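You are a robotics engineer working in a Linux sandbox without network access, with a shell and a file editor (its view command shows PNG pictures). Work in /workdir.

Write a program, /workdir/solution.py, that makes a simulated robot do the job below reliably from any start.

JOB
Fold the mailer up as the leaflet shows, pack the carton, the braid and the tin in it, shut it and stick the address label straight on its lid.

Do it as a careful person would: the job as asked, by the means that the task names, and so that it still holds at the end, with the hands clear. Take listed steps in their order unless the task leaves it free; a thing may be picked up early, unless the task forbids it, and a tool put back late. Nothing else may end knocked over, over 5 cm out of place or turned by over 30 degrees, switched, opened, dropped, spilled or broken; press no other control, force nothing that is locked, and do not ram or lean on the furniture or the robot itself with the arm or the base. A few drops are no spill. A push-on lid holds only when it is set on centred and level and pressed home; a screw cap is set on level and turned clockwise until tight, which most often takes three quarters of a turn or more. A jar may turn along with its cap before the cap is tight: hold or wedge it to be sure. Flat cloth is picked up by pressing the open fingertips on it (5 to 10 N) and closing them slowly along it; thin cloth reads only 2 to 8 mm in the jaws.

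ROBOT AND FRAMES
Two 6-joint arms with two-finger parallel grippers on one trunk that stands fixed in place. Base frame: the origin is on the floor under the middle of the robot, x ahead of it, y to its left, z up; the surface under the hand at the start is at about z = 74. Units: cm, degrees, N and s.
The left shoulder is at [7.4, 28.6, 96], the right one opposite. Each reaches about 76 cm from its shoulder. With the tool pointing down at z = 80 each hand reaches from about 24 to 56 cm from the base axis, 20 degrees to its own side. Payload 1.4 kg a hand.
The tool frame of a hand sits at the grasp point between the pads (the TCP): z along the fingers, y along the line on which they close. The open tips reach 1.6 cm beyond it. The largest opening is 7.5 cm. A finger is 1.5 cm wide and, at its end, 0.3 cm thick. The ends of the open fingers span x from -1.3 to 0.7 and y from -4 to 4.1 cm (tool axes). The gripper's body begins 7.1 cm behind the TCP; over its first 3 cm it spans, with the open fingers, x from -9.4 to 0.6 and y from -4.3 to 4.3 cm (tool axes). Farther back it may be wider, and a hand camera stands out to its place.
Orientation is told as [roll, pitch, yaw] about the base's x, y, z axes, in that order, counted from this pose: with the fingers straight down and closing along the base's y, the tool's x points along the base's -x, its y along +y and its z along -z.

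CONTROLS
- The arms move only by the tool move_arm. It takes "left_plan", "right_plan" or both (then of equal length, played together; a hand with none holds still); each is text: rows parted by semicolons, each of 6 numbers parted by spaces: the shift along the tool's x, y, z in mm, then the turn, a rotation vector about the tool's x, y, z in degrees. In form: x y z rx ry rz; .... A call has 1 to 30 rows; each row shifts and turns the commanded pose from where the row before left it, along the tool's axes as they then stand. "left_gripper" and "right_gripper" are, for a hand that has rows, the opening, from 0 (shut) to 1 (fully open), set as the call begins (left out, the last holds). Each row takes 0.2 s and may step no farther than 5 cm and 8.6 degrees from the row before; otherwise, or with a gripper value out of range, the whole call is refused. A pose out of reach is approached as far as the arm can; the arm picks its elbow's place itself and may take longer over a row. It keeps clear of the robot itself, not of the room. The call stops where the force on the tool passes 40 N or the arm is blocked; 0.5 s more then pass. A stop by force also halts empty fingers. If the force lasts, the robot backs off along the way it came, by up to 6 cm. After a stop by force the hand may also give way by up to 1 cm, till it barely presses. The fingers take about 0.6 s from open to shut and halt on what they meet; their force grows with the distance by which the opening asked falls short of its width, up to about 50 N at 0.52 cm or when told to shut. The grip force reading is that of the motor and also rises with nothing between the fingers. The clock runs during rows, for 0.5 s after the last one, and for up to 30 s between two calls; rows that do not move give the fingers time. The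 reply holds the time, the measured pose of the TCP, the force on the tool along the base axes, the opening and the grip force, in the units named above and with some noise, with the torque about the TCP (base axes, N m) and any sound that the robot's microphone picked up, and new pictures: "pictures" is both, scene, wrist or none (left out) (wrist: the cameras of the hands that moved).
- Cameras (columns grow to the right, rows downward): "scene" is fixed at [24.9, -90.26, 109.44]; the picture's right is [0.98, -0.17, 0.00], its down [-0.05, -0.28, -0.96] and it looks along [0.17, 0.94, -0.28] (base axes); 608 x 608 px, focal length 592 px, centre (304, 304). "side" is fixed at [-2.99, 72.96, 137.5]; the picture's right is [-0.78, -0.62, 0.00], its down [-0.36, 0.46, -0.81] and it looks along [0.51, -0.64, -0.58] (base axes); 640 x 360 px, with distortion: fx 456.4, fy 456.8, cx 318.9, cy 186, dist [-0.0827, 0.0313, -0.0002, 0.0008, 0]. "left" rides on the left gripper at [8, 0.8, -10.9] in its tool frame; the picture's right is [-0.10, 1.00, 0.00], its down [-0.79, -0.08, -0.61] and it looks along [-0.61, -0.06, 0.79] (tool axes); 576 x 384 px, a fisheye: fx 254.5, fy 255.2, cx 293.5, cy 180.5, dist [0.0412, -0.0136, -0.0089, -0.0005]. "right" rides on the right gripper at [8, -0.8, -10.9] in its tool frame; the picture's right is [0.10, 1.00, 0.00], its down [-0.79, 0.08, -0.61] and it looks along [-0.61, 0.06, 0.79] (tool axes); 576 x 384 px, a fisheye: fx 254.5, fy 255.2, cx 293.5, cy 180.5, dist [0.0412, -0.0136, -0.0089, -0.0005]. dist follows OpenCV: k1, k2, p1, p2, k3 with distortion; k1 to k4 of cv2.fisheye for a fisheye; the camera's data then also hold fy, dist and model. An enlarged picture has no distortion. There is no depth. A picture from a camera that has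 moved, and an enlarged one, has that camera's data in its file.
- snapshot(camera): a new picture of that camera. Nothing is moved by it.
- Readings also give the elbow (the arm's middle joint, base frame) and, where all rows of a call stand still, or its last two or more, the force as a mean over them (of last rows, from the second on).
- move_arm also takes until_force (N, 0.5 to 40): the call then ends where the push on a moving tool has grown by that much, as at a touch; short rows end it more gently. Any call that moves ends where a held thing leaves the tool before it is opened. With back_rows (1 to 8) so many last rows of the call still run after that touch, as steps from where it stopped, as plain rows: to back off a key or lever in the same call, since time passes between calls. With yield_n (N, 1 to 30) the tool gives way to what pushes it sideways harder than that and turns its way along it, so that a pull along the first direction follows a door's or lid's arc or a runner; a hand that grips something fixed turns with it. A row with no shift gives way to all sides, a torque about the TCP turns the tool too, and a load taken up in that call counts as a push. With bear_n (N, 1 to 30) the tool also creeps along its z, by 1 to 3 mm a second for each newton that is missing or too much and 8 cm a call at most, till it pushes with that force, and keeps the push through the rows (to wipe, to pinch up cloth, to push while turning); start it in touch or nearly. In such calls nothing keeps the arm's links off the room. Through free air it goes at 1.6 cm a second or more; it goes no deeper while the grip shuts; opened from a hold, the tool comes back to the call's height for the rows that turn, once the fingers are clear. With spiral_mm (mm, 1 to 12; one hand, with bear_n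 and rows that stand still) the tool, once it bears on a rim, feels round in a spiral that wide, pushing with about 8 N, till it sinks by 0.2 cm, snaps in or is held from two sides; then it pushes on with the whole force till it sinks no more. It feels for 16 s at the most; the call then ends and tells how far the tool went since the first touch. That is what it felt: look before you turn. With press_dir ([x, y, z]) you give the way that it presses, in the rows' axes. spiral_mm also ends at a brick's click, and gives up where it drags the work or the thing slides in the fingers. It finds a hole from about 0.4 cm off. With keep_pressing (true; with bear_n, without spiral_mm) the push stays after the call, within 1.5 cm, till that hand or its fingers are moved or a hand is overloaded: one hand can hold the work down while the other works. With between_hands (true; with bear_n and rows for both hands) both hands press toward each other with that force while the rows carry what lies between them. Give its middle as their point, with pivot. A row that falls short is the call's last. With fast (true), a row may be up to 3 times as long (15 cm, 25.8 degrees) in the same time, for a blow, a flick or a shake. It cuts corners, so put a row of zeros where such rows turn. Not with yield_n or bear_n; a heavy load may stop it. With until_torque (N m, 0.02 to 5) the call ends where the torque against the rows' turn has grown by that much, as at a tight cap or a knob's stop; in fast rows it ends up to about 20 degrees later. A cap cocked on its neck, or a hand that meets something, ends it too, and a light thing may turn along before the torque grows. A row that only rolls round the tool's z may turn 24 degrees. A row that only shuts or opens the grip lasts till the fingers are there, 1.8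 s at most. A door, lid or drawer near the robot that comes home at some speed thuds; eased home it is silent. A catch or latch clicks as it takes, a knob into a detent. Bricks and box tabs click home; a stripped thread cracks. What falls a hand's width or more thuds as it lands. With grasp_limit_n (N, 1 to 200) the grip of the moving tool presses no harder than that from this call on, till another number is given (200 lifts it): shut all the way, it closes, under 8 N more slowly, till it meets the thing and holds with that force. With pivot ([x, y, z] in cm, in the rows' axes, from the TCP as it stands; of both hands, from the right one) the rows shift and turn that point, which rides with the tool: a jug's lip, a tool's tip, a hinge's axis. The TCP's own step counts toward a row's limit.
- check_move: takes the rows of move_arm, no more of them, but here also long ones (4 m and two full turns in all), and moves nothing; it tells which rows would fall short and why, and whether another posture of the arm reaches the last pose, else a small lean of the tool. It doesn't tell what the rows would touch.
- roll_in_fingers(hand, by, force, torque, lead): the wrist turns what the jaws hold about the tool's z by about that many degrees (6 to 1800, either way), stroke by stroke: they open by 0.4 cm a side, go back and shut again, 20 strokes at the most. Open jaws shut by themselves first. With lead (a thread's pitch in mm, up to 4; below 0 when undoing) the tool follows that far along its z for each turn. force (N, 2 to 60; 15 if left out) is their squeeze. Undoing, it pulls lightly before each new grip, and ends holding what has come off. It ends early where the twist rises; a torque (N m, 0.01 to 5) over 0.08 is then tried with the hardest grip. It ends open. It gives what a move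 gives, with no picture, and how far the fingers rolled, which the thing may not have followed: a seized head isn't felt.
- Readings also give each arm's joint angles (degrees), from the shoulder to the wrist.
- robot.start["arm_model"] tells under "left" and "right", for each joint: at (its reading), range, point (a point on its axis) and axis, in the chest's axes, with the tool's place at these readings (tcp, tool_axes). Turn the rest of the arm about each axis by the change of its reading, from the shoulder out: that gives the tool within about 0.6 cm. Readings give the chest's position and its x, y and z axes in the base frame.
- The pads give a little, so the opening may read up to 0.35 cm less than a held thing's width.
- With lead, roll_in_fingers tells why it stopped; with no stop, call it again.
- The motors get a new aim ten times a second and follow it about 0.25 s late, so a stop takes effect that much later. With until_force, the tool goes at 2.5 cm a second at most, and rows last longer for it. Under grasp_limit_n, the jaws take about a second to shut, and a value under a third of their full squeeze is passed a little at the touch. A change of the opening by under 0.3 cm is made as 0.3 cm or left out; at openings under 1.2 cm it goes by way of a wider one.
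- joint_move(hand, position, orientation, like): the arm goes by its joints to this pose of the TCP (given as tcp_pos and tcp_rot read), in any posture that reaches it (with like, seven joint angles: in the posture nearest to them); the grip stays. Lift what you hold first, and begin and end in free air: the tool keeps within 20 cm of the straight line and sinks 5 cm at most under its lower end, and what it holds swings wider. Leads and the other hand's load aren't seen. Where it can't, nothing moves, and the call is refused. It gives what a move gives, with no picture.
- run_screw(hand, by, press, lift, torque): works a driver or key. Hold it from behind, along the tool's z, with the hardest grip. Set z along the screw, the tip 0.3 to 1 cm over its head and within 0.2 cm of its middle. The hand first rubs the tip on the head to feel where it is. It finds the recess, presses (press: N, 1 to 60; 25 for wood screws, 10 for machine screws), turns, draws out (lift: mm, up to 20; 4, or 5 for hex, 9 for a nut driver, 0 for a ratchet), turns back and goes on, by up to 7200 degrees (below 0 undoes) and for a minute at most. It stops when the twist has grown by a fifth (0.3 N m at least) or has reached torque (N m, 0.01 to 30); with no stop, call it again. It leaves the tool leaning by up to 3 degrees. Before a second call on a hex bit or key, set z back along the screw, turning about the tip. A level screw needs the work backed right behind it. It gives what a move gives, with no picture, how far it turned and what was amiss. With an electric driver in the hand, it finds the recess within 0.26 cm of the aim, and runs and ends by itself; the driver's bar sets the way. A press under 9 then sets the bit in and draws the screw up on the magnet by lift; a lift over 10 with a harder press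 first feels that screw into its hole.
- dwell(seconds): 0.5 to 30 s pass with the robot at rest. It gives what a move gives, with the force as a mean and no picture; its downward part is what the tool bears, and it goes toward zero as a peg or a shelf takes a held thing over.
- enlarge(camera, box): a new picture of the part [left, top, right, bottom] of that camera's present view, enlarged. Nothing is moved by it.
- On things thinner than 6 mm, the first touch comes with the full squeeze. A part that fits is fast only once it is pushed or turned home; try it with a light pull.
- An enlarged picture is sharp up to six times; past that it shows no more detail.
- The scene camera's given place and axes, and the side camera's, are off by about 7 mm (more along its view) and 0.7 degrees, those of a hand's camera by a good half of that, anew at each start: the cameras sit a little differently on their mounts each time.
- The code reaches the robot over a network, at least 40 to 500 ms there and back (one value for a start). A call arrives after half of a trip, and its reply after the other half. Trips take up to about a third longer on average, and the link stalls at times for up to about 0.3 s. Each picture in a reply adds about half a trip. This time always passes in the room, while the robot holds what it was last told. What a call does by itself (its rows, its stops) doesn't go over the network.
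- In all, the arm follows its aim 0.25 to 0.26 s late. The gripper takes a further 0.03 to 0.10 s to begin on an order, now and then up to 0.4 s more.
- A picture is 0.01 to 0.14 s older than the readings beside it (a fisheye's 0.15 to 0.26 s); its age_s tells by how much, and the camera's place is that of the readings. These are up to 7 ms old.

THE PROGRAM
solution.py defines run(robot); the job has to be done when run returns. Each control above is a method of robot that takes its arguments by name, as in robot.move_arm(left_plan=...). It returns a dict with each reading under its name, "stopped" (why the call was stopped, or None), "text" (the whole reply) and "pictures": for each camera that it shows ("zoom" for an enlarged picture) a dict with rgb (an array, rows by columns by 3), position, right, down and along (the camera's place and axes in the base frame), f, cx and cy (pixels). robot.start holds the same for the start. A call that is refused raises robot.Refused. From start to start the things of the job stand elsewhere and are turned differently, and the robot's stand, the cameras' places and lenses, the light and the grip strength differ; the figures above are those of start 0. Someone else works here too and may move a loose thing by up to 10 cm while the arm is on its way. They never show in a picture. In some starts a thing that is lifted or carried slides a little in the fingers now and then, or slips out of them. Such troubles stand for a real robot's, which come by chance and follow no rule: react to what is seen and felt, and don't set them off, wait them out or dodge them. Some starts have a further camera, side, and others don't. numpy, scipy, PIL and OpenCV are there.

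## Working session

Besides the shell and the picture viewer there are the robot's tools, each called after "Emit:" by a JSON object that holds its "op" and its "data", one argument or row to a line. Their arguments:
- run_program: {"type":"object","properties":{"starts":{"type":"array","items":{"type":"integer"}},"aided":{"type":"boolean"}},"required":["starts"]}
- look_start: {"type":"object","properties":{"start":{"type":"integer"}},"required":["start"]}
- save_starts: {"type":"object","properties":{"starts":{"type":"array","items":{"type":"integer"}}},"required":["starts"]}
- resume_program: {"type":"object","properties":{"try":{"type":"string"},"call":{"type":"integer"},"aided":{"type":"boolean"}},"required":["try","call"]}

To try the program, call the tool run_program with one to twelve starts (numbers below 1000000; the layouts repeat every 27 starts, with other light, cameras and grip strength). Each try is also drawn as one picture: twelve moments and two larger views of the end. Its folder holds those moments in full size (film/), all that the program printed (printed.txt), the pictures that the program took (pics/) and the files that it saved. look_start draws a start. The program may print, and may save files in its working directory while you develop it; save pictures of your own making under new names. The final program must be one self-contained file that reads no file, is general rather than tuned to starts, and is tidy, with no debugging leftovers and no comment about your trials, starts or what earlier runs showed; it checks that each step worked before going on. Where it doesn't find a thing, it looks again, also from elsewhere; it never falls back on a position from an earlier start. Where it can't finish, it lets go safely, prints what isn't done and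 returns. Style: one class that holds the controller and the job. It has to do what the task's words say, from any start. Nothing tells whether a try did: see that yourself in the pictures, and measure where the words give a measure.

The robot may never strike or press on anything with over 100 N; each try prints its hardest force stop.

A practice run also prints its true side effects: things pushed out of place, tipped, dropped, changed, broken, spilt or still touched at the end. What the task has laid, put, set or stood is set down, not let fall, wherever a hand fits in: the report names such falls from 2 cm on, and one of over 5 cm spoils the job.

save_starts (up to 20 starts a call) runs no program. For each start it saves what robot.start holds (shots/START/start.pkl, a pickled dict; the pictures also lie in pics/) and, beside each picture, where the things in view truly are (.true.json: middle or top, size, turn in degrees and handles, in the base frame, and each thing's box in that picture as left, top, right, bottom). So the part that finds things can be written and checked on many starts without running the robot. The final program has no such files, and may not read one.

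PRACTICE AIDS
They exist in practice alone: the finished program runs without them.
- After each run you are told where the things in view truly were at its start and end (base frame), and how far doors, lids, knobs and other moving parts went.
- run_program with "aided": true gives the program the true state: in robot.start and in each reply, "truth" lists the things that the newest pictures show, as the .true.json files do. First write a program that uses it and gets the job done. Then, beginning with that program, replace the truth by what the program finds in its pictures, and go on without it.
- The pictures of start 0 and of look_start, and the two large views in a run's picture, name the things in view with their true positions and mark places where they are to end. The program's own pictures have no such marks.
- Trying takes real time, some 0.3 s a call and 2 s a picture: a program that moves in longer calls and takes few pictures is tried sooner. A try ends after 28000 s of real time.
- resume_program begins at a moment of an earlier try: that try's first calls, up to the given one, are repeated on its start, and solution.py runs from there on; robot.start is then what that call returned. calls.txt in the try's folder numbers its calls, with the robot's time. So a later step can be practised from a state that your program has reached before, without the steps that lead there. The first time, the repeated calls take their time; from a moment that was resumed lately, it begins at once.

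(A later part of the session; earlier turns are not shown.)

```bash
cd /workdir && ls && cat b.sh && cat final.sh && cat stages1.txt && wc -l src/*
```

```text
b.sh
blank0.py
bx.sh
cal7.pkl
core0.py
core1.py
devh.py
dv.py
ed.py
exp.py
final.sh
fing.py
fit0.py
fit1.py
fit2.py
fit3.py
geo.py
head7.py
lg.sh
lk.sh
lr.sh
lx.sh
mk.sh
mm.py
mock.py
ov.py
pics
pm.py
runs
shots
show.py
sm.py
solution.py
src
src_073
st1.py
st2.py
st3.py
stages.txt
stages0.txt
stages1.txt
start0
t.py
t2.py
tools_list.py
tv.py
v
zs.sh
#!/bin/bash
# ./b.sh "stage; stage(args)"  -> dev solution.py
cd /workdir; cat src/[0-8]_*.py devh.py exp.py > solution.py
python3 - "$1" >> solution.py <<'P'
import sys
print('def run(robot): stages(robot,%r)'%[('job.'+s.strip() if '(' in s else s.strip()) for s in sys.argv[1].split(';')])
P
python3 -c "import solution"
#!/bin/bash
# builds the self-contained program (no dev calls) -> solution.py
cd /workdir; cat src/[0-9]_*.py | grep -vE '^\s*self\.(peek|zoom|zoomb|zoomh|log)\(.*\)$' > solution.py
python3 -c "import solution"; grep -nE 'self\.(peek|zoom|log)' solution.py; python3 -m pyflakes solution.py 2>/dev/null; wc -l solution.py
look_around; square_up; crease_back_ear('right'); crease_back_ear('left'); stand_front_wall; crease_front_ear('left'); crease_front_ear('right'); raise_back_wall; roll_side('right'); lock_side('right'); change_hands; roll_side('left'); lock_side('left'); set_box_aside; pack; crease_wings; fold_tuck; shut_lid; stick_label
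  551 src/0_head.py
  394 src/1_core.py
  118 src/2_drag.py
  283 src/3_fold.py
  146 src/4_pack.py
  113 src/5_lid.py
  124 src/6_label.py
   47 src/7_job.py
    4 src/9_tail.py
 1780 total
```

```bash
cd /workdir && cat src/0_head.py src/1_core.py
```

```text
"""Folds a roll-end mailer, packs three things in it, shuts it and labels it.

Units are cm, degrees and N. Most poses are given in the mailer's frame: u to the right along
its length, v toward the lid, z up from the table.
"""
import re

import cv2
import numpy as np
from scipy import ndimage
from scipy.optimize import least_squares
from scipy.spatial.transform import Rotation

HANDS = ('left', 'right')
SIDE = {'left': -1, 'right': 1}
OTHER = {'left': 'right', 'right': 'left'}
U, V, Z = np.eye(3)
TABLE = 74.0
CARD = 0.3

# The arms: the joints that move, their stiffness (N m/rad), and what is expected of their
# errors (six joint offsets, the camera mount's shift and turn, the sag of four joints).
JOINTS = [0, 1, 3, 4, 5, 6]
STIFFNESS = np.array([200, 250, 200, 18, 14, 12.])
USUAL_ERRORS = np.r_[np.zeros(12), .05, .18, .38, .45]
ERROR_SPREAD = np.r_[[1.3] * 6, [.35] * 6, .02, .04, .1, .1]
OPENING = 7.5
TIP = 1.6
# Balls (tool x, y, z and radius) that stand for the hand behind its fingers, and the robot's own beam.
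HAND_BALLS = np.array([(8.5, 0, -12, 2.4), (-4.4, 0, -12, 3), (-4.4, 0, -17, 3.2)]
                      + [(x, y, -7.5, 1.6) for x in (-8.4, -.3) for y in (-3.2, 3.2)])
BEAM = np.array([0, 0, 85.75]), np.array([15.5, 60, 3.75])
# Edges of an open finger as its camera sees them: two ends, the way out, points along it.
FINGER_EDGES = [((-1.01, 3.75, 1), (-3.2, 3.75, -2.2), (0, -1, 0), 10),
                ((.7, 4, 1.2), (.7, 4.375, -.9), (0, 1, 0), 7),
                ((.7, 4.648, -1.8), (.7, 5.77, -4.5), (0, 1, 0), 7),
                ((.7, 3.85, 1.33), (.7, 3.95, 1.33), (0, 0, 1), 3)]

# The mailer's creases and its height when folded.
WALL, EAR, OUTER, LID, WING, TUCK = 5.15, 9.0, 9.33, 12.41, 8.19, 22.33
HEIGHT = 7.46

# The label's size, how far from its end it is pinched, and the height at which the feeder holds it out.
LABEL = np.array([6, 8.5])
LABEL_GRIP = 1.3
LABEL_AT = 2.6
FEEDER = 7.5

# The goods: the coloured part's width, its length on top and the length that shows at its foot;
# mixes of red, green and blue that are high on it, and how high at least.
GOODS = {'carton': (np.array([4.8, 7.5, 7.5]), [(-1, 2, -1)], .085),
         'braid': (np.array([4.8, 6.2, 4.2]), [(1, 0, -1), (0, 2, -2)], .1),
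         'tin': (np.array([5.1, 5.1, 5.1]), [(1, -2, 1)], .12)}
LENGTH = {'carton': 7.5, 'braid': 8.5, 'tin': 5.1}
THICK = 1.6
TRAY = .4


def cutting_pattern():
    """Each panel's parent, a point on its crease, the crease's axis and its outline when flat."""
    def whole(half):
        return half + [(-u, v) for u, v in half[::-1]]

    ear = [(9, 5.45), (13.4, 5.45), (13.65, 5.7), (13.65, 10.7), (11, 12.15), (9, 12.2)]
    panels = {
        'base': (None, (0, 0), U, whole([(9.33, -5.15), (9.33, 5.15)])),
        'front': ('base', (0, -WALL), -U, whole([(9, -5.15), (9, -12.4), (1.1, -12.4), (.95, -11.85),
                                                 (.4, -11.42)])),
        'back': ('base', (0, WALL), U, whole([(9, 5.15), (9, 12.41)])),
        'lid': ('back', (0, LID), U, whole([(8.19, 12.41), (8.19, 22.33)])),
        'tuck': ('lid', (0, TUCK), U, whole([(7.7, 22.33), (7.7, 27), (7.45, 28), (6.7, 28.75), (5.7, 29)]))}
    for hand, g in SIDE.items():
        for name, parent, crease, outline in (
                ('front ear', 'front', EAR, [(u, -v) for u, v in ear]),
                ('back ear', 'back', EAR, ear),
                ('outer', 'base', OUTER, [(9.33, -5.3), (16.64, -5.3), (16.64, 5.3), (9.33, 5.3)]),
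                ('top', f'{hand} outer', 16.64, [(16.64, -4.9), (17.3, -4.9), (17.3, 4.9), (16.64, 4.9)]),
                ('inner', f'{hand} top', 17.3, [(17.3, -4.9), (24.3, -4.65), (24.3, -.9), (24.6, -.8),
                                                (24.6, .8), (24.3, .9), (24.3, 4.65), (17.3, 4.9)]),
                ('wing', 'lid', WING, [(8.19, 12.6), (9.6, 12.85), (11, 13.5), (12.7, 14.9), (14.45, 16.8),
                                       (14.45, 19.5), (8.19, 21.5)])):
            panels[f'{hand} {name}'] = (parent, (g * crease, 0), -g * V, [(g * u, v) for u, v in outline])
    return panels


PANELS = cutting_pattern()


# ---------------------------------------------------------------- geometry

def unit(a):
    a = np.asarray(a, float)
    return a / np.linalg.norm(a, axis=-1, keepdims=True)


def spin(vector):
    """The rotation matrix of a rotation vector in degrees."""
    return cv2.Rodrigues(np.radians(np.asarray(vector, float)))[0]


def spin_of(matrix):
    return Rotation.from_matrix(matrix).as_rotvec(degrees=True)


def cos(angle):
    return np.cos(np.radians(angle))


def sin(angle):
    return np.sin(np.radians(angle))


def frame_of(place):
    """Origin and axes of a frame that lies on the table at (x, y, yaw)."""
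    return np.array([place[0], place[1], TABLE]), spin(Z * place[2])


def pose(point, axes, part=(0, 0, TIP), push=(0, 0, 0)):
    """The TCP's place, axes and wrench that put a part of the tool at a point, pushing there."""
    arm = axes @ np.asarray(part, float)
    return np.asarray(point, float) - arm, axes, np.r_[push, np.cross(arm, push)]


def across(hand, tilt=0, pitch=0):
    """Tool axes with the jaws closing along u, the wrist leaning to its own side and to the robot."""
    return spin(V * SIDE[hand] * tilt) @ spin(U * pitch) @ np.array([[0, -1, 0], [-1, 0, 0], [0, 0, -1.]])


def along(hand, tilt=0, pitch=0):
    """The same with the jaws closing along v and the camera on the hand's own side."""
    g = SIDE[hand]
    return spin(U * pitch) @ spin(V * g * tilt) @ np.diag([g, -g, -1.])


def edgewise(turn, tilt, side):
    """Tool axes with one jaw over the other, pointing along v but turned aside and tilted down."""
    return spin(-U * tilt) @ spin(Z * turn) @ np.array([side * U, -side * Z, V]).T


def tip_for(pitch):
    """The corner of the shut fingertips that is lowest when the hand is pitched back."""
    return np.array([.7 * np.clip(pitch / 5, 0, 1), 0, TIP])


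def arc(crease, out, upright, gap, corner=0):
    """Gives poses in which the outer finger's pad works on a flap, at an angle and a radius from its crease.

    The flap lies along `out`; `upright` are the tool's axes with the jaws closing that way.
    """
    crease, out = np.asarray(crease, float), np.asarray(out, float)

    def at(angle, radius, tilt, inward=0, onward=0, down=0, up=0, gap=gap):
        ray, ahead = out * cos(angle) + Z * sin(angle), Z * cos(angle) - out * sin(angle)
        return pose(crease + radius * ray + up * Z, spin(np.cross(Z, out) * tilt) @ upright,
                    (corner, np.sign(upright[:, 1] @ out) * gap / 2, TIP), onward * ahead - inward * ray - down * Z)
    return at


def lifted(target, shift):
    return target[0] + shift, target[1], np.zeros(6)


def panel_frames(angles):
    """Rotation and shift of every panel from where it lies flat, given the creases' angles."""
    frames = {None: (np.eye(3), Z * CARD / 2)}
    for name, (parent, crease, axis, _) in PANELS.items():
        fold, crease = spin(axis * angles.get(name, 0)), np.r_[crease, 0]
        turn, shift = frames[parent]
        frames[name] = turn @ fold, shift + turn @ (crease - fold @ crease)
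    return frames


def rim(outline, step=.5):
    """Points round an outline, each with a second one ahead of it and a third outside it."""
    corners = np.c_[outline, np.zeros(len(outline))]
    sense = np.sign(np.cross(corners, np.roll(corners, -1, 0))[:, 2].sum())
    points = []
    for a, b in zip(corners, np.roll(corners, -1, 0)):
        count, ahead = max(1, int(np.linalg.norm(b - a) / step)), unit(b - a) * .05
        for p in a + np.outer((np.arange(count) + .5) / count, b - a):
            points.append((p, p + ahead, p + sense * np.cross(ahead, Z)))
    return np.array(points)


RIMS = {name: rim(panel[3]) for name, panel in PANELS.items()}
BLANK = np.concatenate(list(RIMS.values()))[::4, 0, :2] @ [1, 1j]


def mailer_rims(place, angles):
    origin, axes = frame_of(place)
    frames = panel_frames(angles)
    return {name: (points @ frames[name][0].T + frames[name][1]) @ axes.T + origin
            for name, points in RIMS.items()}


# ---------------------------------------------------------------- pictures

def project(view, points):
    x, y, z = np.moveaxis((points - view['position']) @ view['axes'].T, -1, 0)
    if view.get('model') == 'fisheye':
        radius = np.hypot(x, y) + 1e-9
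        angle = np.arctan2(radius, z)
        scale = angle * np.polyval(np.r_[view['dist'][::-1], 1], np.minimum(angle, 1.4) ** 2) / radius
    else:
        scale = 1 / np.maximum(z, 1e-3)
    return np.stack([x * scale * view['f'] + view['cx'], y * scale * view.get('fy', view['f']) + view['cy']], -1)


def sample(image, pixels, outside=np.nan):
    flat = np.clip(pixels, -9, 9999).astype(np.float32).reshape(pixels.shape[0], -1, 2)
    values = cv2.remap(image, flat[..., 0], flat[..., 1], cv2.INTER_LINEAR, borderValue=[outside] * 3)
    return values.reshape(pixels.shape[:-1] + image.shape[2:])


def make_view(picture):
    """A picture with its camera's axes as a matrix, its brightness and its likeness to brown card."""
    rgb = cv2.GaussianBlur(picture['rgb'].astype(np.float32), (0, 0), .7)
    return dict(picture, rgb=rgb, position=np.array(picture['position'], float),
                axes=np.array([picture[k] for k in ('right', 'down', 'along')], float),
                light=rgb.mean(-1), brown=(rgb[..., 0] - rgb[..., 2]) / (rgb.sum(-1) + 60))


def nudged(view, change):
    """The view with its camera shifted and turned."""
    return dict(view, position=view['position'] + change[:3], axes=view['axes'] @ spin(change[3:6]).T)


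def cover(view, rims):
    """The pixels that the panels cover."""
    mask = np.zeros(view['light'].shape, np.uint8)
    for points in rims.values():
        outline = np.round(np.clip(project(view, points[:, 0]), -2000, 2000) * 8).astype(np.int32)
        cv2.fillPoly(mask, [outline], 1, cv2.LINE_8, 3)
    return mask.astype(np.float32)


def edge_pixels(view, points):
    """Where rim points fall in a picture, and the way out of the rim there."""
    pixel, ahead, out = np.moveaxis(project(view, points), 1, 0)
    normal = unit(ahead - pixel + 1e-9)[:, ::-1] * [1, -1]
    return pixel, normal * np.sign(((out - pixel) * normal).sum(1))[:, None]


def against_table(view, rims):
    """Tells for all rim points whether they show against the background rather than against card."""
    pixel, normal = edge_pixels(view, np.concatenate(list(rims.values())))
    beyond = pixel[:, None] + np.array([2.5, 4, 6])[:, None] * normal[:, None]
    return sample(cover(view, rims), beyond, 1).max(1) < .3


def find_edges(view, field, points, reach, least):
    """Looks across each rim point for the steepest drop of a field, where nothing dark hides it."""
    pixel, normal = edge_pixels(view, points)
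    steps = np.arange(-reach - 4, reach + 4.01, .5)
    line = pixel[:, None] + steps[:, None] * normal[:, None]
    values, light = sample(field, line), sample(view['light'], line)
    drop = np.nan_to_num(ndimage.correlate1d(values, np.r_[np.ones(4), 0, -np.ones(4)] / 4, axis=1))
    drop[:, 8:-8] *= light[:, 16:] > .5 * light[:, :-16]
    best = 8 + np.argmax((drop * (1 - .3 * (steps / (reach + 1)) ** 2))[:, 8:-8], 1)
    a, b, c = (drop[np.arange(len(best)), best + k] for k in (-1, 0, 1))
    distance = steps[best] + .5 * np.clip(.5 * (a - c) / (a - 2 * b + c - 1e-9), -1, 1)
    return pixel + distance[:, None] * normal, normal, b > least


def fit_edges(model, fields, spread, reaches, least, wanted=None):
    """Fits the numbers x so that the rims of model(x), a list of (view, rim points), lie on edges.

    Returns x, how well it is known (its information matrix) and which rim points met an edge.
    """
    spread = np.asarray(spread, float)
    x = np.zeros(len(spread))
    for reach in reaches:
        found = [find_edges(view, field, points, reach, least) for (view, points), field in zip(model(x), fields)]
        pixel, normal, seen = (np.concatenate(part) for part in zip(*found))
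        if wanted:
            seen &= wanted(x)

        def misfit(x):
            now = np.concatenate([project(view, points[:, 0]) for view, points in model(x)])
            return ((now - pixel) * normal).sum(1)[seen]

        scatter = max(.5, reach / 5)
        slope = np.array([(misfit(x + e) - misfit(x)) * 1e3 for e in np.eye(len(x)) / 1e3]).T
        for _ in range(4):
            off = misfit(x)
            weighted = slope.T / (scatter ** 2 + off ** 2)
            known = weighted @ slope + np.diag(spread ** -2)
            x = x - np.linalg.solve(known, weighted @ off + x / spread ** 2)
    seen[seen] = np.abs(misfit(x)) < 1.3
    return x, known, seen


def camera_from_blank(view, place):
    """Corrects a view's camera so that it shows the flat blank at the given place; also tells how well that fits."""
    rims = mailer_rims(place, {})
    points = np.concatenate(list(rims.values())) + Z * CARD / 2
    clear = cv2.erode(view['light'], np.ones((7, 7))) > .4 * np.percentile(view['light'], 85)
    clear &= ~(own_hand(view) | off_table(view))
    change, known, seen = fit_edges(lambda x: [(nudged(view, x), points)], [view['brown']], [1] * 3 + [3.5] * 3,
                                    (30, 30, 20, 12, 8, 4, 3), .05, lambda x: against_table(nudged(view, x), rims))
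    view = nudged(view, change)
    visible = against_table(view, rims) & (sample(np.float32(clear), project(view, points[:, :1]), 0)[:, 0] > .5)
    return view, known, seen.sum(), (seen & visible).sum() / max(1, visible.sum())


def top_view(view, field, origin, shape, step, height=0):
    """A field as seen from straight above; rows go along the base's x, columns along its y."""
    x, y = np.indices(shape) * step
    return sample(field, project(view, np.stack([x + origin[0], y + origin[1], 0 * x + TABLE + height], -1)))


def blank_seen_at(view):
    """The place (x, y, yaw) at which the flat blank best matches one picture."""
    origin, shape = (-10, -70), (110, 141)
    brown, light = (top_view(view, view[k], origin, shape, 1) for k in ('brown', 'light'))
    bright = light > .4 * np.percentile(view['light'], 85)
    middle = brown[25:75, 35:105][bright[25:75, 35:105]]
    grey, card = np.percentile(middle, [15, 90])
    evidence = np.where(bright, np.clip((brown - grey) / (card - grey) * 2 - 1, -1, 1), 0).astype(np.float32)
    best = -np.inf, None
    for yaw in range(-180, 180, 3):
        shadow = np.zeros((69, 69), np.uint8)
        for panel in PANELS.values():
            outline = np.array(panel[3]) @ spin(Z * yaw)[:2, :2].T + 34
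            cv2.fillPoly(shadow, [np.round(outline[:, ::-1] * 8).astype(np.int32)], 1, cv2.LINE_8, 3)
        template = 2 * shadow.astype(np.float32) - cv2.dilate(shadow, np.ones((7, 7)))
        _, score, _, (column, row) = cv2.minMaxLoc(cv2.matchTemplate(evidence, template, cv2.TM_CCORR))
        if score > best[0]:
            best = score, np.array([origin[0] + row + 34, origin[1] + column + 34, yaw], float)
< truncated lines 330-684 >
...ge(0, 61, 5), -10, -20], place)
        return pose(point, spin(lean * tilt) @ axes)

    def aside(self, hand, u=14, v=-3, z=16, place=None):
        """A pose beside the box from which the hand's camera sees it."""
        return self.hover(hand, (SIDE[hand] * u, v, z), across(hand, 0, 12), place)

    def command_for(self, hand, target, joints):
        """The pose to ask for so that the soft arm gets to the target and pushes as it says."""
        tcp, tool, wrench = target
        joints, miss = self.inverse(hand, tcp, tool, joints)
        if miss > .5:
            raise Trouble(f'a pose is out of the {hand} hand\'s reach')
        _, _, axes, points = self.forward(hand, joints)
        push = (np.cross(axes, tcp - points) @ wrench[:3] + axes @ wrench[3:]) / 100
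        sag = self.deflection(self.errors[hand], self.weight_on(hand, joints) - push)
        return self.forward(hand, joints - sag + np.degrees(push / STIFFNESS))[:2], joints

    def drive(self, ways, grip=None, step=3.0, hold=0, **options):
        """Moves the hands through poses of the base frame, in rows no longer than step."""
        rows = {hand: [] for hand in ways}
        last = {hand: self.aim[hand] for hand in ways}
        for k in range(max(map(len, ways.values()))):
            goal = {hand: way[min(k, len(way) - 1)] for hand, way in ways.items()}
            change = {hand: (goal[hand][0] - a[0], spin_of(a[1].T @ goal[hand][1]), goal[hand][2] - a[2])
                      for hand, a in last.items()}
            count = max(int(np.ceil(max(np.linalg.norm(shift) / step, np.linalg.norm(turn) / min(7.5, 4 * step),
                                        np.linalg.norm(push[:3]) / 3, .5) - 1e-6))
                        for shift, turn, push in change.values())
            for hand, (shift, turn, push) in change.items():
                a = last[hand]
                rows[hand] += [(a[0] + shift * t, a[1] @ spin(turn * t), a[2] + push * t)
                               for t in np.arange(1, count + 1) / count]
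            last = goal
        for hand in ways:
            rows[hand] += rows[hand][-1:] * hold
        grips = {f'{hand}_gripper': gap / OPENING for hand, gap in (grip or {}).items()}
        while any(rows.values()):
            plans = {hand: self.plan(hand, way[:30]) for hand, way in rows.items()}
            self.listen(self.robot.move_arm(**{f'{hand}_plan': plan[0] for hand, plan in plans.items()}, **grips, **options))
            for hand, plan in plans.items():
                self.command[hand], self.aim[hand] = plan[1], rows[hand][:30][-1]
            stop, done = self.reply['stopped'] or 'out of reach' * ('short' in self.reply['text']), 30
            if stop:
                count = max(map(len, rows.values()))
                rows = {hand: rows.get(hand, [self.aim[hand]] * count) for hand in HANDS}
                for hand in HANDS if self.reply['stopped'] else ways:
                    self.command[hand], self.aim[hand] = self.reading(hand), self.where(hand)
                    self.doubts[hand] = [.25, .33, .5, 1]
                if 'left the tool' not in stop:
                    raise Blocked(f'a move was cut short: {stop}')
                if self.carrying:
                    raise Trouble(f'the {self.carrying} slipped out of the fingers')
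                done = min(int(re.search(r'\d+', stop)[0]), count - 3)
            rows = {hand: way[max(0, done):] for hand, way in rows.items()}
        for hand in ways:
            if self.doubts[hand] and self.in_free_air(hand):
                self.settle(hand, self.doubts[hand].pop())

    def plan(self, hand, rows):
        """The text that takes one hand through these poses, and the pose that it is then asked to keep."""
        joints, steps, (asked, axes) = self.joints(hand), [], self.command[hand]
        for row in rows:
            (tcp, tool), joints = self.command_for(hand, row, joints)
            shift, turn = (tcp - asked) @ axes, spin_of(axes.T @ tool)
            share = 1 / max(1, np.linalg.norm(shift) / 4.9, np.linalg.norm(turn) / 8.5)
            steps.append(' '.join(f'{x * share:.3f}' for x in [*shift * 10, *turn]))
            asked, axes = asked + axes @ shift * share, axes @ spin(turn * share)
        return ';'.join(steps), (asked, axes)

    def listen(self, reply):
        self.reply = reply
        self.clicks += str(reply.get('heard', '')).count('click')

    def move(self, ways, grip=None, place=None, **options):
        """Moves the hands through poses of the mailer's frame, or of the frame at another place."""
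        self.drive({hand: [self.to_base(target, place) for target in way] for hand, way in ways.items()}, grip, **options)

    def swing(self, hand, target, place=None):
        """Poses of the base frame by which the joints turn evenly to a target, the tool not sinking on the way."""
        start, goal = self.aim[hand], self.to_base(target, place)
        first, last = self.inverse(hand, *start[:2], self.joints(hand))[0], self.inverse(hand, *goal[:2])[0]
        way = []
        for share in np.linspace(0, 1, 3 + int(np.abs(last - first).max() / 15))[1:-1]:
            tcp, tool = self.forward(hand, first + (last - first) * share)[:2]
            way.append((tcp + Z * max(0, min(start[0][2], goal[0][2]) - tcp[2]), tool, np.zeros(6)))
        return way + [goal]

    def go(self, hand, *way, grip=None, **options):
        self.move({hand: way}, None if grip is None else {hand: grip}, **options)

    def press(self, hand, at, force, up=.6):
        """Feels its way down onto something and bears on it, at(height, push) being the pose; gives both."""
        push = 0
        for _ in range(10):
            self.go(hand, at(up, push), step=.5)
            felt = self.reply[f'{hand}_force'][2]
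            if push and (abs(felt - force) < 4 or felt < force and up <= -1.2):
                break
            if push or felt > 6 or up < -.4:
                up, push = max(-1.2, up + (felt - 2 - 1.4 * push) / 24), (force - 2) / 1.4
            else:
                up -= .3
        return up, push

    def pin(self, hand, u, v, tilt=25, force=21, above=9):
        """Holds the card down on the table with one hand's shut fingertips."""
        def at(up, force=0):
            return leaning(pitch, up, force)

        def leaning(pitch, up, force=0):
            return pose((u, v, CARD + up), across(hand, tilt, pitch), tip_for(pitch), -force * Z)

        pitch = self.least_pitch(hand, lambda p: [leaning(p, 0), leaning(p, 9)], range(0, 33, 8))
        self.go(hand, at(above), at(1), grip=0)
        up, push = self.press(hand, at, force, -.45)
        self.pinned = hand, np.array([u, v, CARD + up]), across(hand, tilt, pitch), tip_for(pitch), -push * Z

    def unpin(self, up=9):
        hand, point, axes, part, _ = self.pinned
        self.go(hand, pose(point + .2 * Z, axes, part), pose(point + up * Z, axes, part))
        self.pinned = None

    def work(self, hand, *way, grip=None, **options):
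        """Moves one hand while the pinning hand takes up its sideways push."""
        holder, point, axes, part, push = self.pinned
        bracing = [pose(point, axes, part, push - target[2][:3] * [.7, .7, 0]) for target in way]
        self.move({hand: way, holder: bracing}, None if grip is None else {hand: grip}, **options)

    def in_free_air(self, hand):
        tcp, _, wrench = self.aim[hand]
        return (tcp[2] > TABLE + 10 and not wrench.any() and np.linalg.norm(self.reply[f'{hand}_force']) < 9
                and (self.gap(hand) < .02 or self.reply[f'{hand}_grasp_force'] < 3))

    def settle(self, hand, share=.3):
        """Draws the remembered command toward the reading, so that no offset stays after a stop or builds up."""
        (tcp, tool), (now, now_tool) = self.command[hand], self.reading(hand)
        self.command[hand] = tcp + share * (now - tcp), tool @ spin(share * spin_of(tool.T @ now_tool))

    def gap(self, hand):
        return self.reply[f'{hand}_finger_gap']

    # ------------------------------------------------------------ cameras

    def raw_view(self, hand):
        picture, joints = self.robot.snapshot(camera=hand)['pictures'][hand], self.joints(hand)
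        return dict(make_view(picture), hand=hand, tool=self.reading(hand), joints=joints,
                    torques=self.weight_on(hand, joints), gap=self.reply[f'{hand}_finger_gap'])

    def corrected(self, view, errors=None):
        """The view with its camera where it truly was."""
        errors = self.errors[view['hand']] if errors is None else errors
        tcp, tool = self.forward(view['hand'], view['joints'] + self.deflection(errors, view['torques']))[:2]
        read, read_tool = view['tool']
        return dict(view, tool=(tcp, tool), position=tcp + tool @ ((view['position'] - read) @ read_tool + errors[6:9]),
                    axes=view['axes'] @ read_tool @ spin(errors[9:12]).T @ tool.T)

    def informed(self, raw):
        """The corrected view, with what is known of the table."""
        return dict(self.corrected(raw), browns=self.browns.get(raw['hand']), edge=self.edge)

    def view(self, hand):
        return self.informed(self.raw_view(hand))

    def locate(self, views, creases=()):
        """Fits the mailer's place and the named creases to its outline."""
        def state(x):
            return self.place + x[:3], {**self.angles, **{name: self.angles.get(name, 0) + change
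                                                          for name, change in zip(creases, x[3:])}}

        def model(x):
            points = np.concatenate(list(mailer_rims(*state(x)).values()))
            return [(view, points + Z * CARD / 2) for view in views]

        def wanted(x):
            return np.concatenate([against_table(view, mailer_rims(*state(x))) for view in views])

        self.believe(*state(fit_edges(model, [view['brown'] for view in views], [1, 1, 3] + [10] * len(creases),
                                      (20, 12, 8, 4, 3), .05, wanted)[0]))

    def believe(self, place, angles):
        """Takes the mailer to be at this place, without moving the hand that holds it."""
        holding = self.holding and self.to_base(self.holding[1])
        self.place, self.angles = place, angles
        self.holding = self.holding and (self.holding[0], self.to_mailer(holding))

    def find_mailer(self, views, creases=()):
        """Fits the mailer to the pictures, searching more widely if it is not about where it was left."""
        evidence, before = [card_evidence(view) for view in views], (self.place, self.angles)
        for enough in (.75, .6):
            self.locate(views, creases)
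            match = agreement(views, evidence, self.place, self.angles)
            self.log('== agree %.2f' % match)
            if match > enough:
                return
            self.believe(likeliest_place(views, evidence, *before), before[1])
        raise Trouble('the mailer does not look as it should')

    def look(self, hands=HANDS, creases=()):
        """Takes pictures and finds the mailer in them."""
        views = [self.view(hand) for hand in hands]
        self.find_mailer(views, creases)
        return views

    def calibrate(self, sightings):
        """Fits the arms' errors and the blank's places to groups of pictures of the flat blank."""
        def misfit(x):
            errors = dict(zip(HANDS, x[:32].reshape(2, 16)))
            parts = [(errors[hand] - USUAL_ERRORS) / ERROR_SPREAD for hand in HANDS]
            parts += [weight @ (errors[hand][6:12] - mount) for hand, mount, weight in self.mounts]
            for group, place in zip(sightings, x[32:].reshape(-1, 3)):
                origin, axes = frame_of(place)
                for raw, position, camera, weight in group['views']:
                    view = self.corrected(raw, errors[raw['hand']])
                    parts.append(weight @ np.r_[(view['position'] - origin) @ axes - position,
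                                                spin_of((view['axes'] @ axes).T @ camera)])
            return np.concatenate(parts)

        first = np.concatenate([self.errors[hand] for hand in HANDS] + [group['place'] for group in sightings])
        fit = least_squares(misfit, first, max_nfev=6)
        newest = fit.fun[-6 * len(sightings[-1]['views']):]
        return fit.x, np.sqrt(np.mean(newest ** 2))

    def survey(self, stations):
        """Looks at the flat blank from several stations, which calibrates the arms and finds the blank."""
        for shift in ((0, 0, 0), (2, 0, 3), (0, 0, 6)):
            group, views = {'views': []}, []
            for station in stations:
                self.drive({hand: [lifted(station[hand], shift)] for hand in HANDS}, {hand: OPENING for hand in HANDS}, step=4)
                for hand in HANDS:
                    self.settle(hand)
                    raw = self.raw_view(hand)
                    mount, known, share = mount_from_fingers(raw)
                    if share > .7:
                        spread = np.linalg.inv(known) + np.diag([.06] * 3 + [.1] * 3) ** 2
                        self.mounts.append((hand, mount, np.linalg.cholesky(np.linalg.inv(spread)).T))
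                    view = self.informed(raw)
                    place = blank_seen_at(view)
                    view, known, count, share = camera_from_blank(view, place)
                    self.log('   view', hand, count, round(share, 2))
                    if count < 80 or share < .68:
                        continue
                    origin, axes = frame_of(place)
                    both = np.kron(np.eye(2), axes)
                    spread = 2 * both.T @ np.linalg.inv(known) @ both + np.diag([.07] * 3 + [.12] * 3) ** 2
                    numbers = {key: raw[key] for key in ('hand', 'tool', 'joints', 'torques', 'position', 'axes')}
                    group['views'].append((numbers, (view['position'] - origin) @ axes, view['axes'] @ axes,
                                           np.linalg.cholesky(np.linalg.inv(spread)).T))
                    group['place'] = place
                    views.append(raw)
                    inside = cv2.erode(cover(view, mailer_rims(place, {})), np.ones((7, 7))) > own_hand(raw)
                    red, green, blue = table_colour(view, place)
                    self.browns[hand] = (red - blue) / (red + green + blue + 60), np.median(view['brown'][inside])
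            if {view['hand'] for view in views} != set(HANDS):
                continue
            x, misfit = self.calibrate(self.sightings + [group])
            if misfit < 2.5:
                self.errors, self.place = dict(zip(HANDS, x[:32].reshape(2, 16))), x[-3:]
                self.sightings.append(dict(group, place=self.place))
                self.aim = {hand: self.where(hand) for hand in HANDS}
                return [self.informed(view) for view in views]
        raise Trouble('the flat mailer was not found')
```

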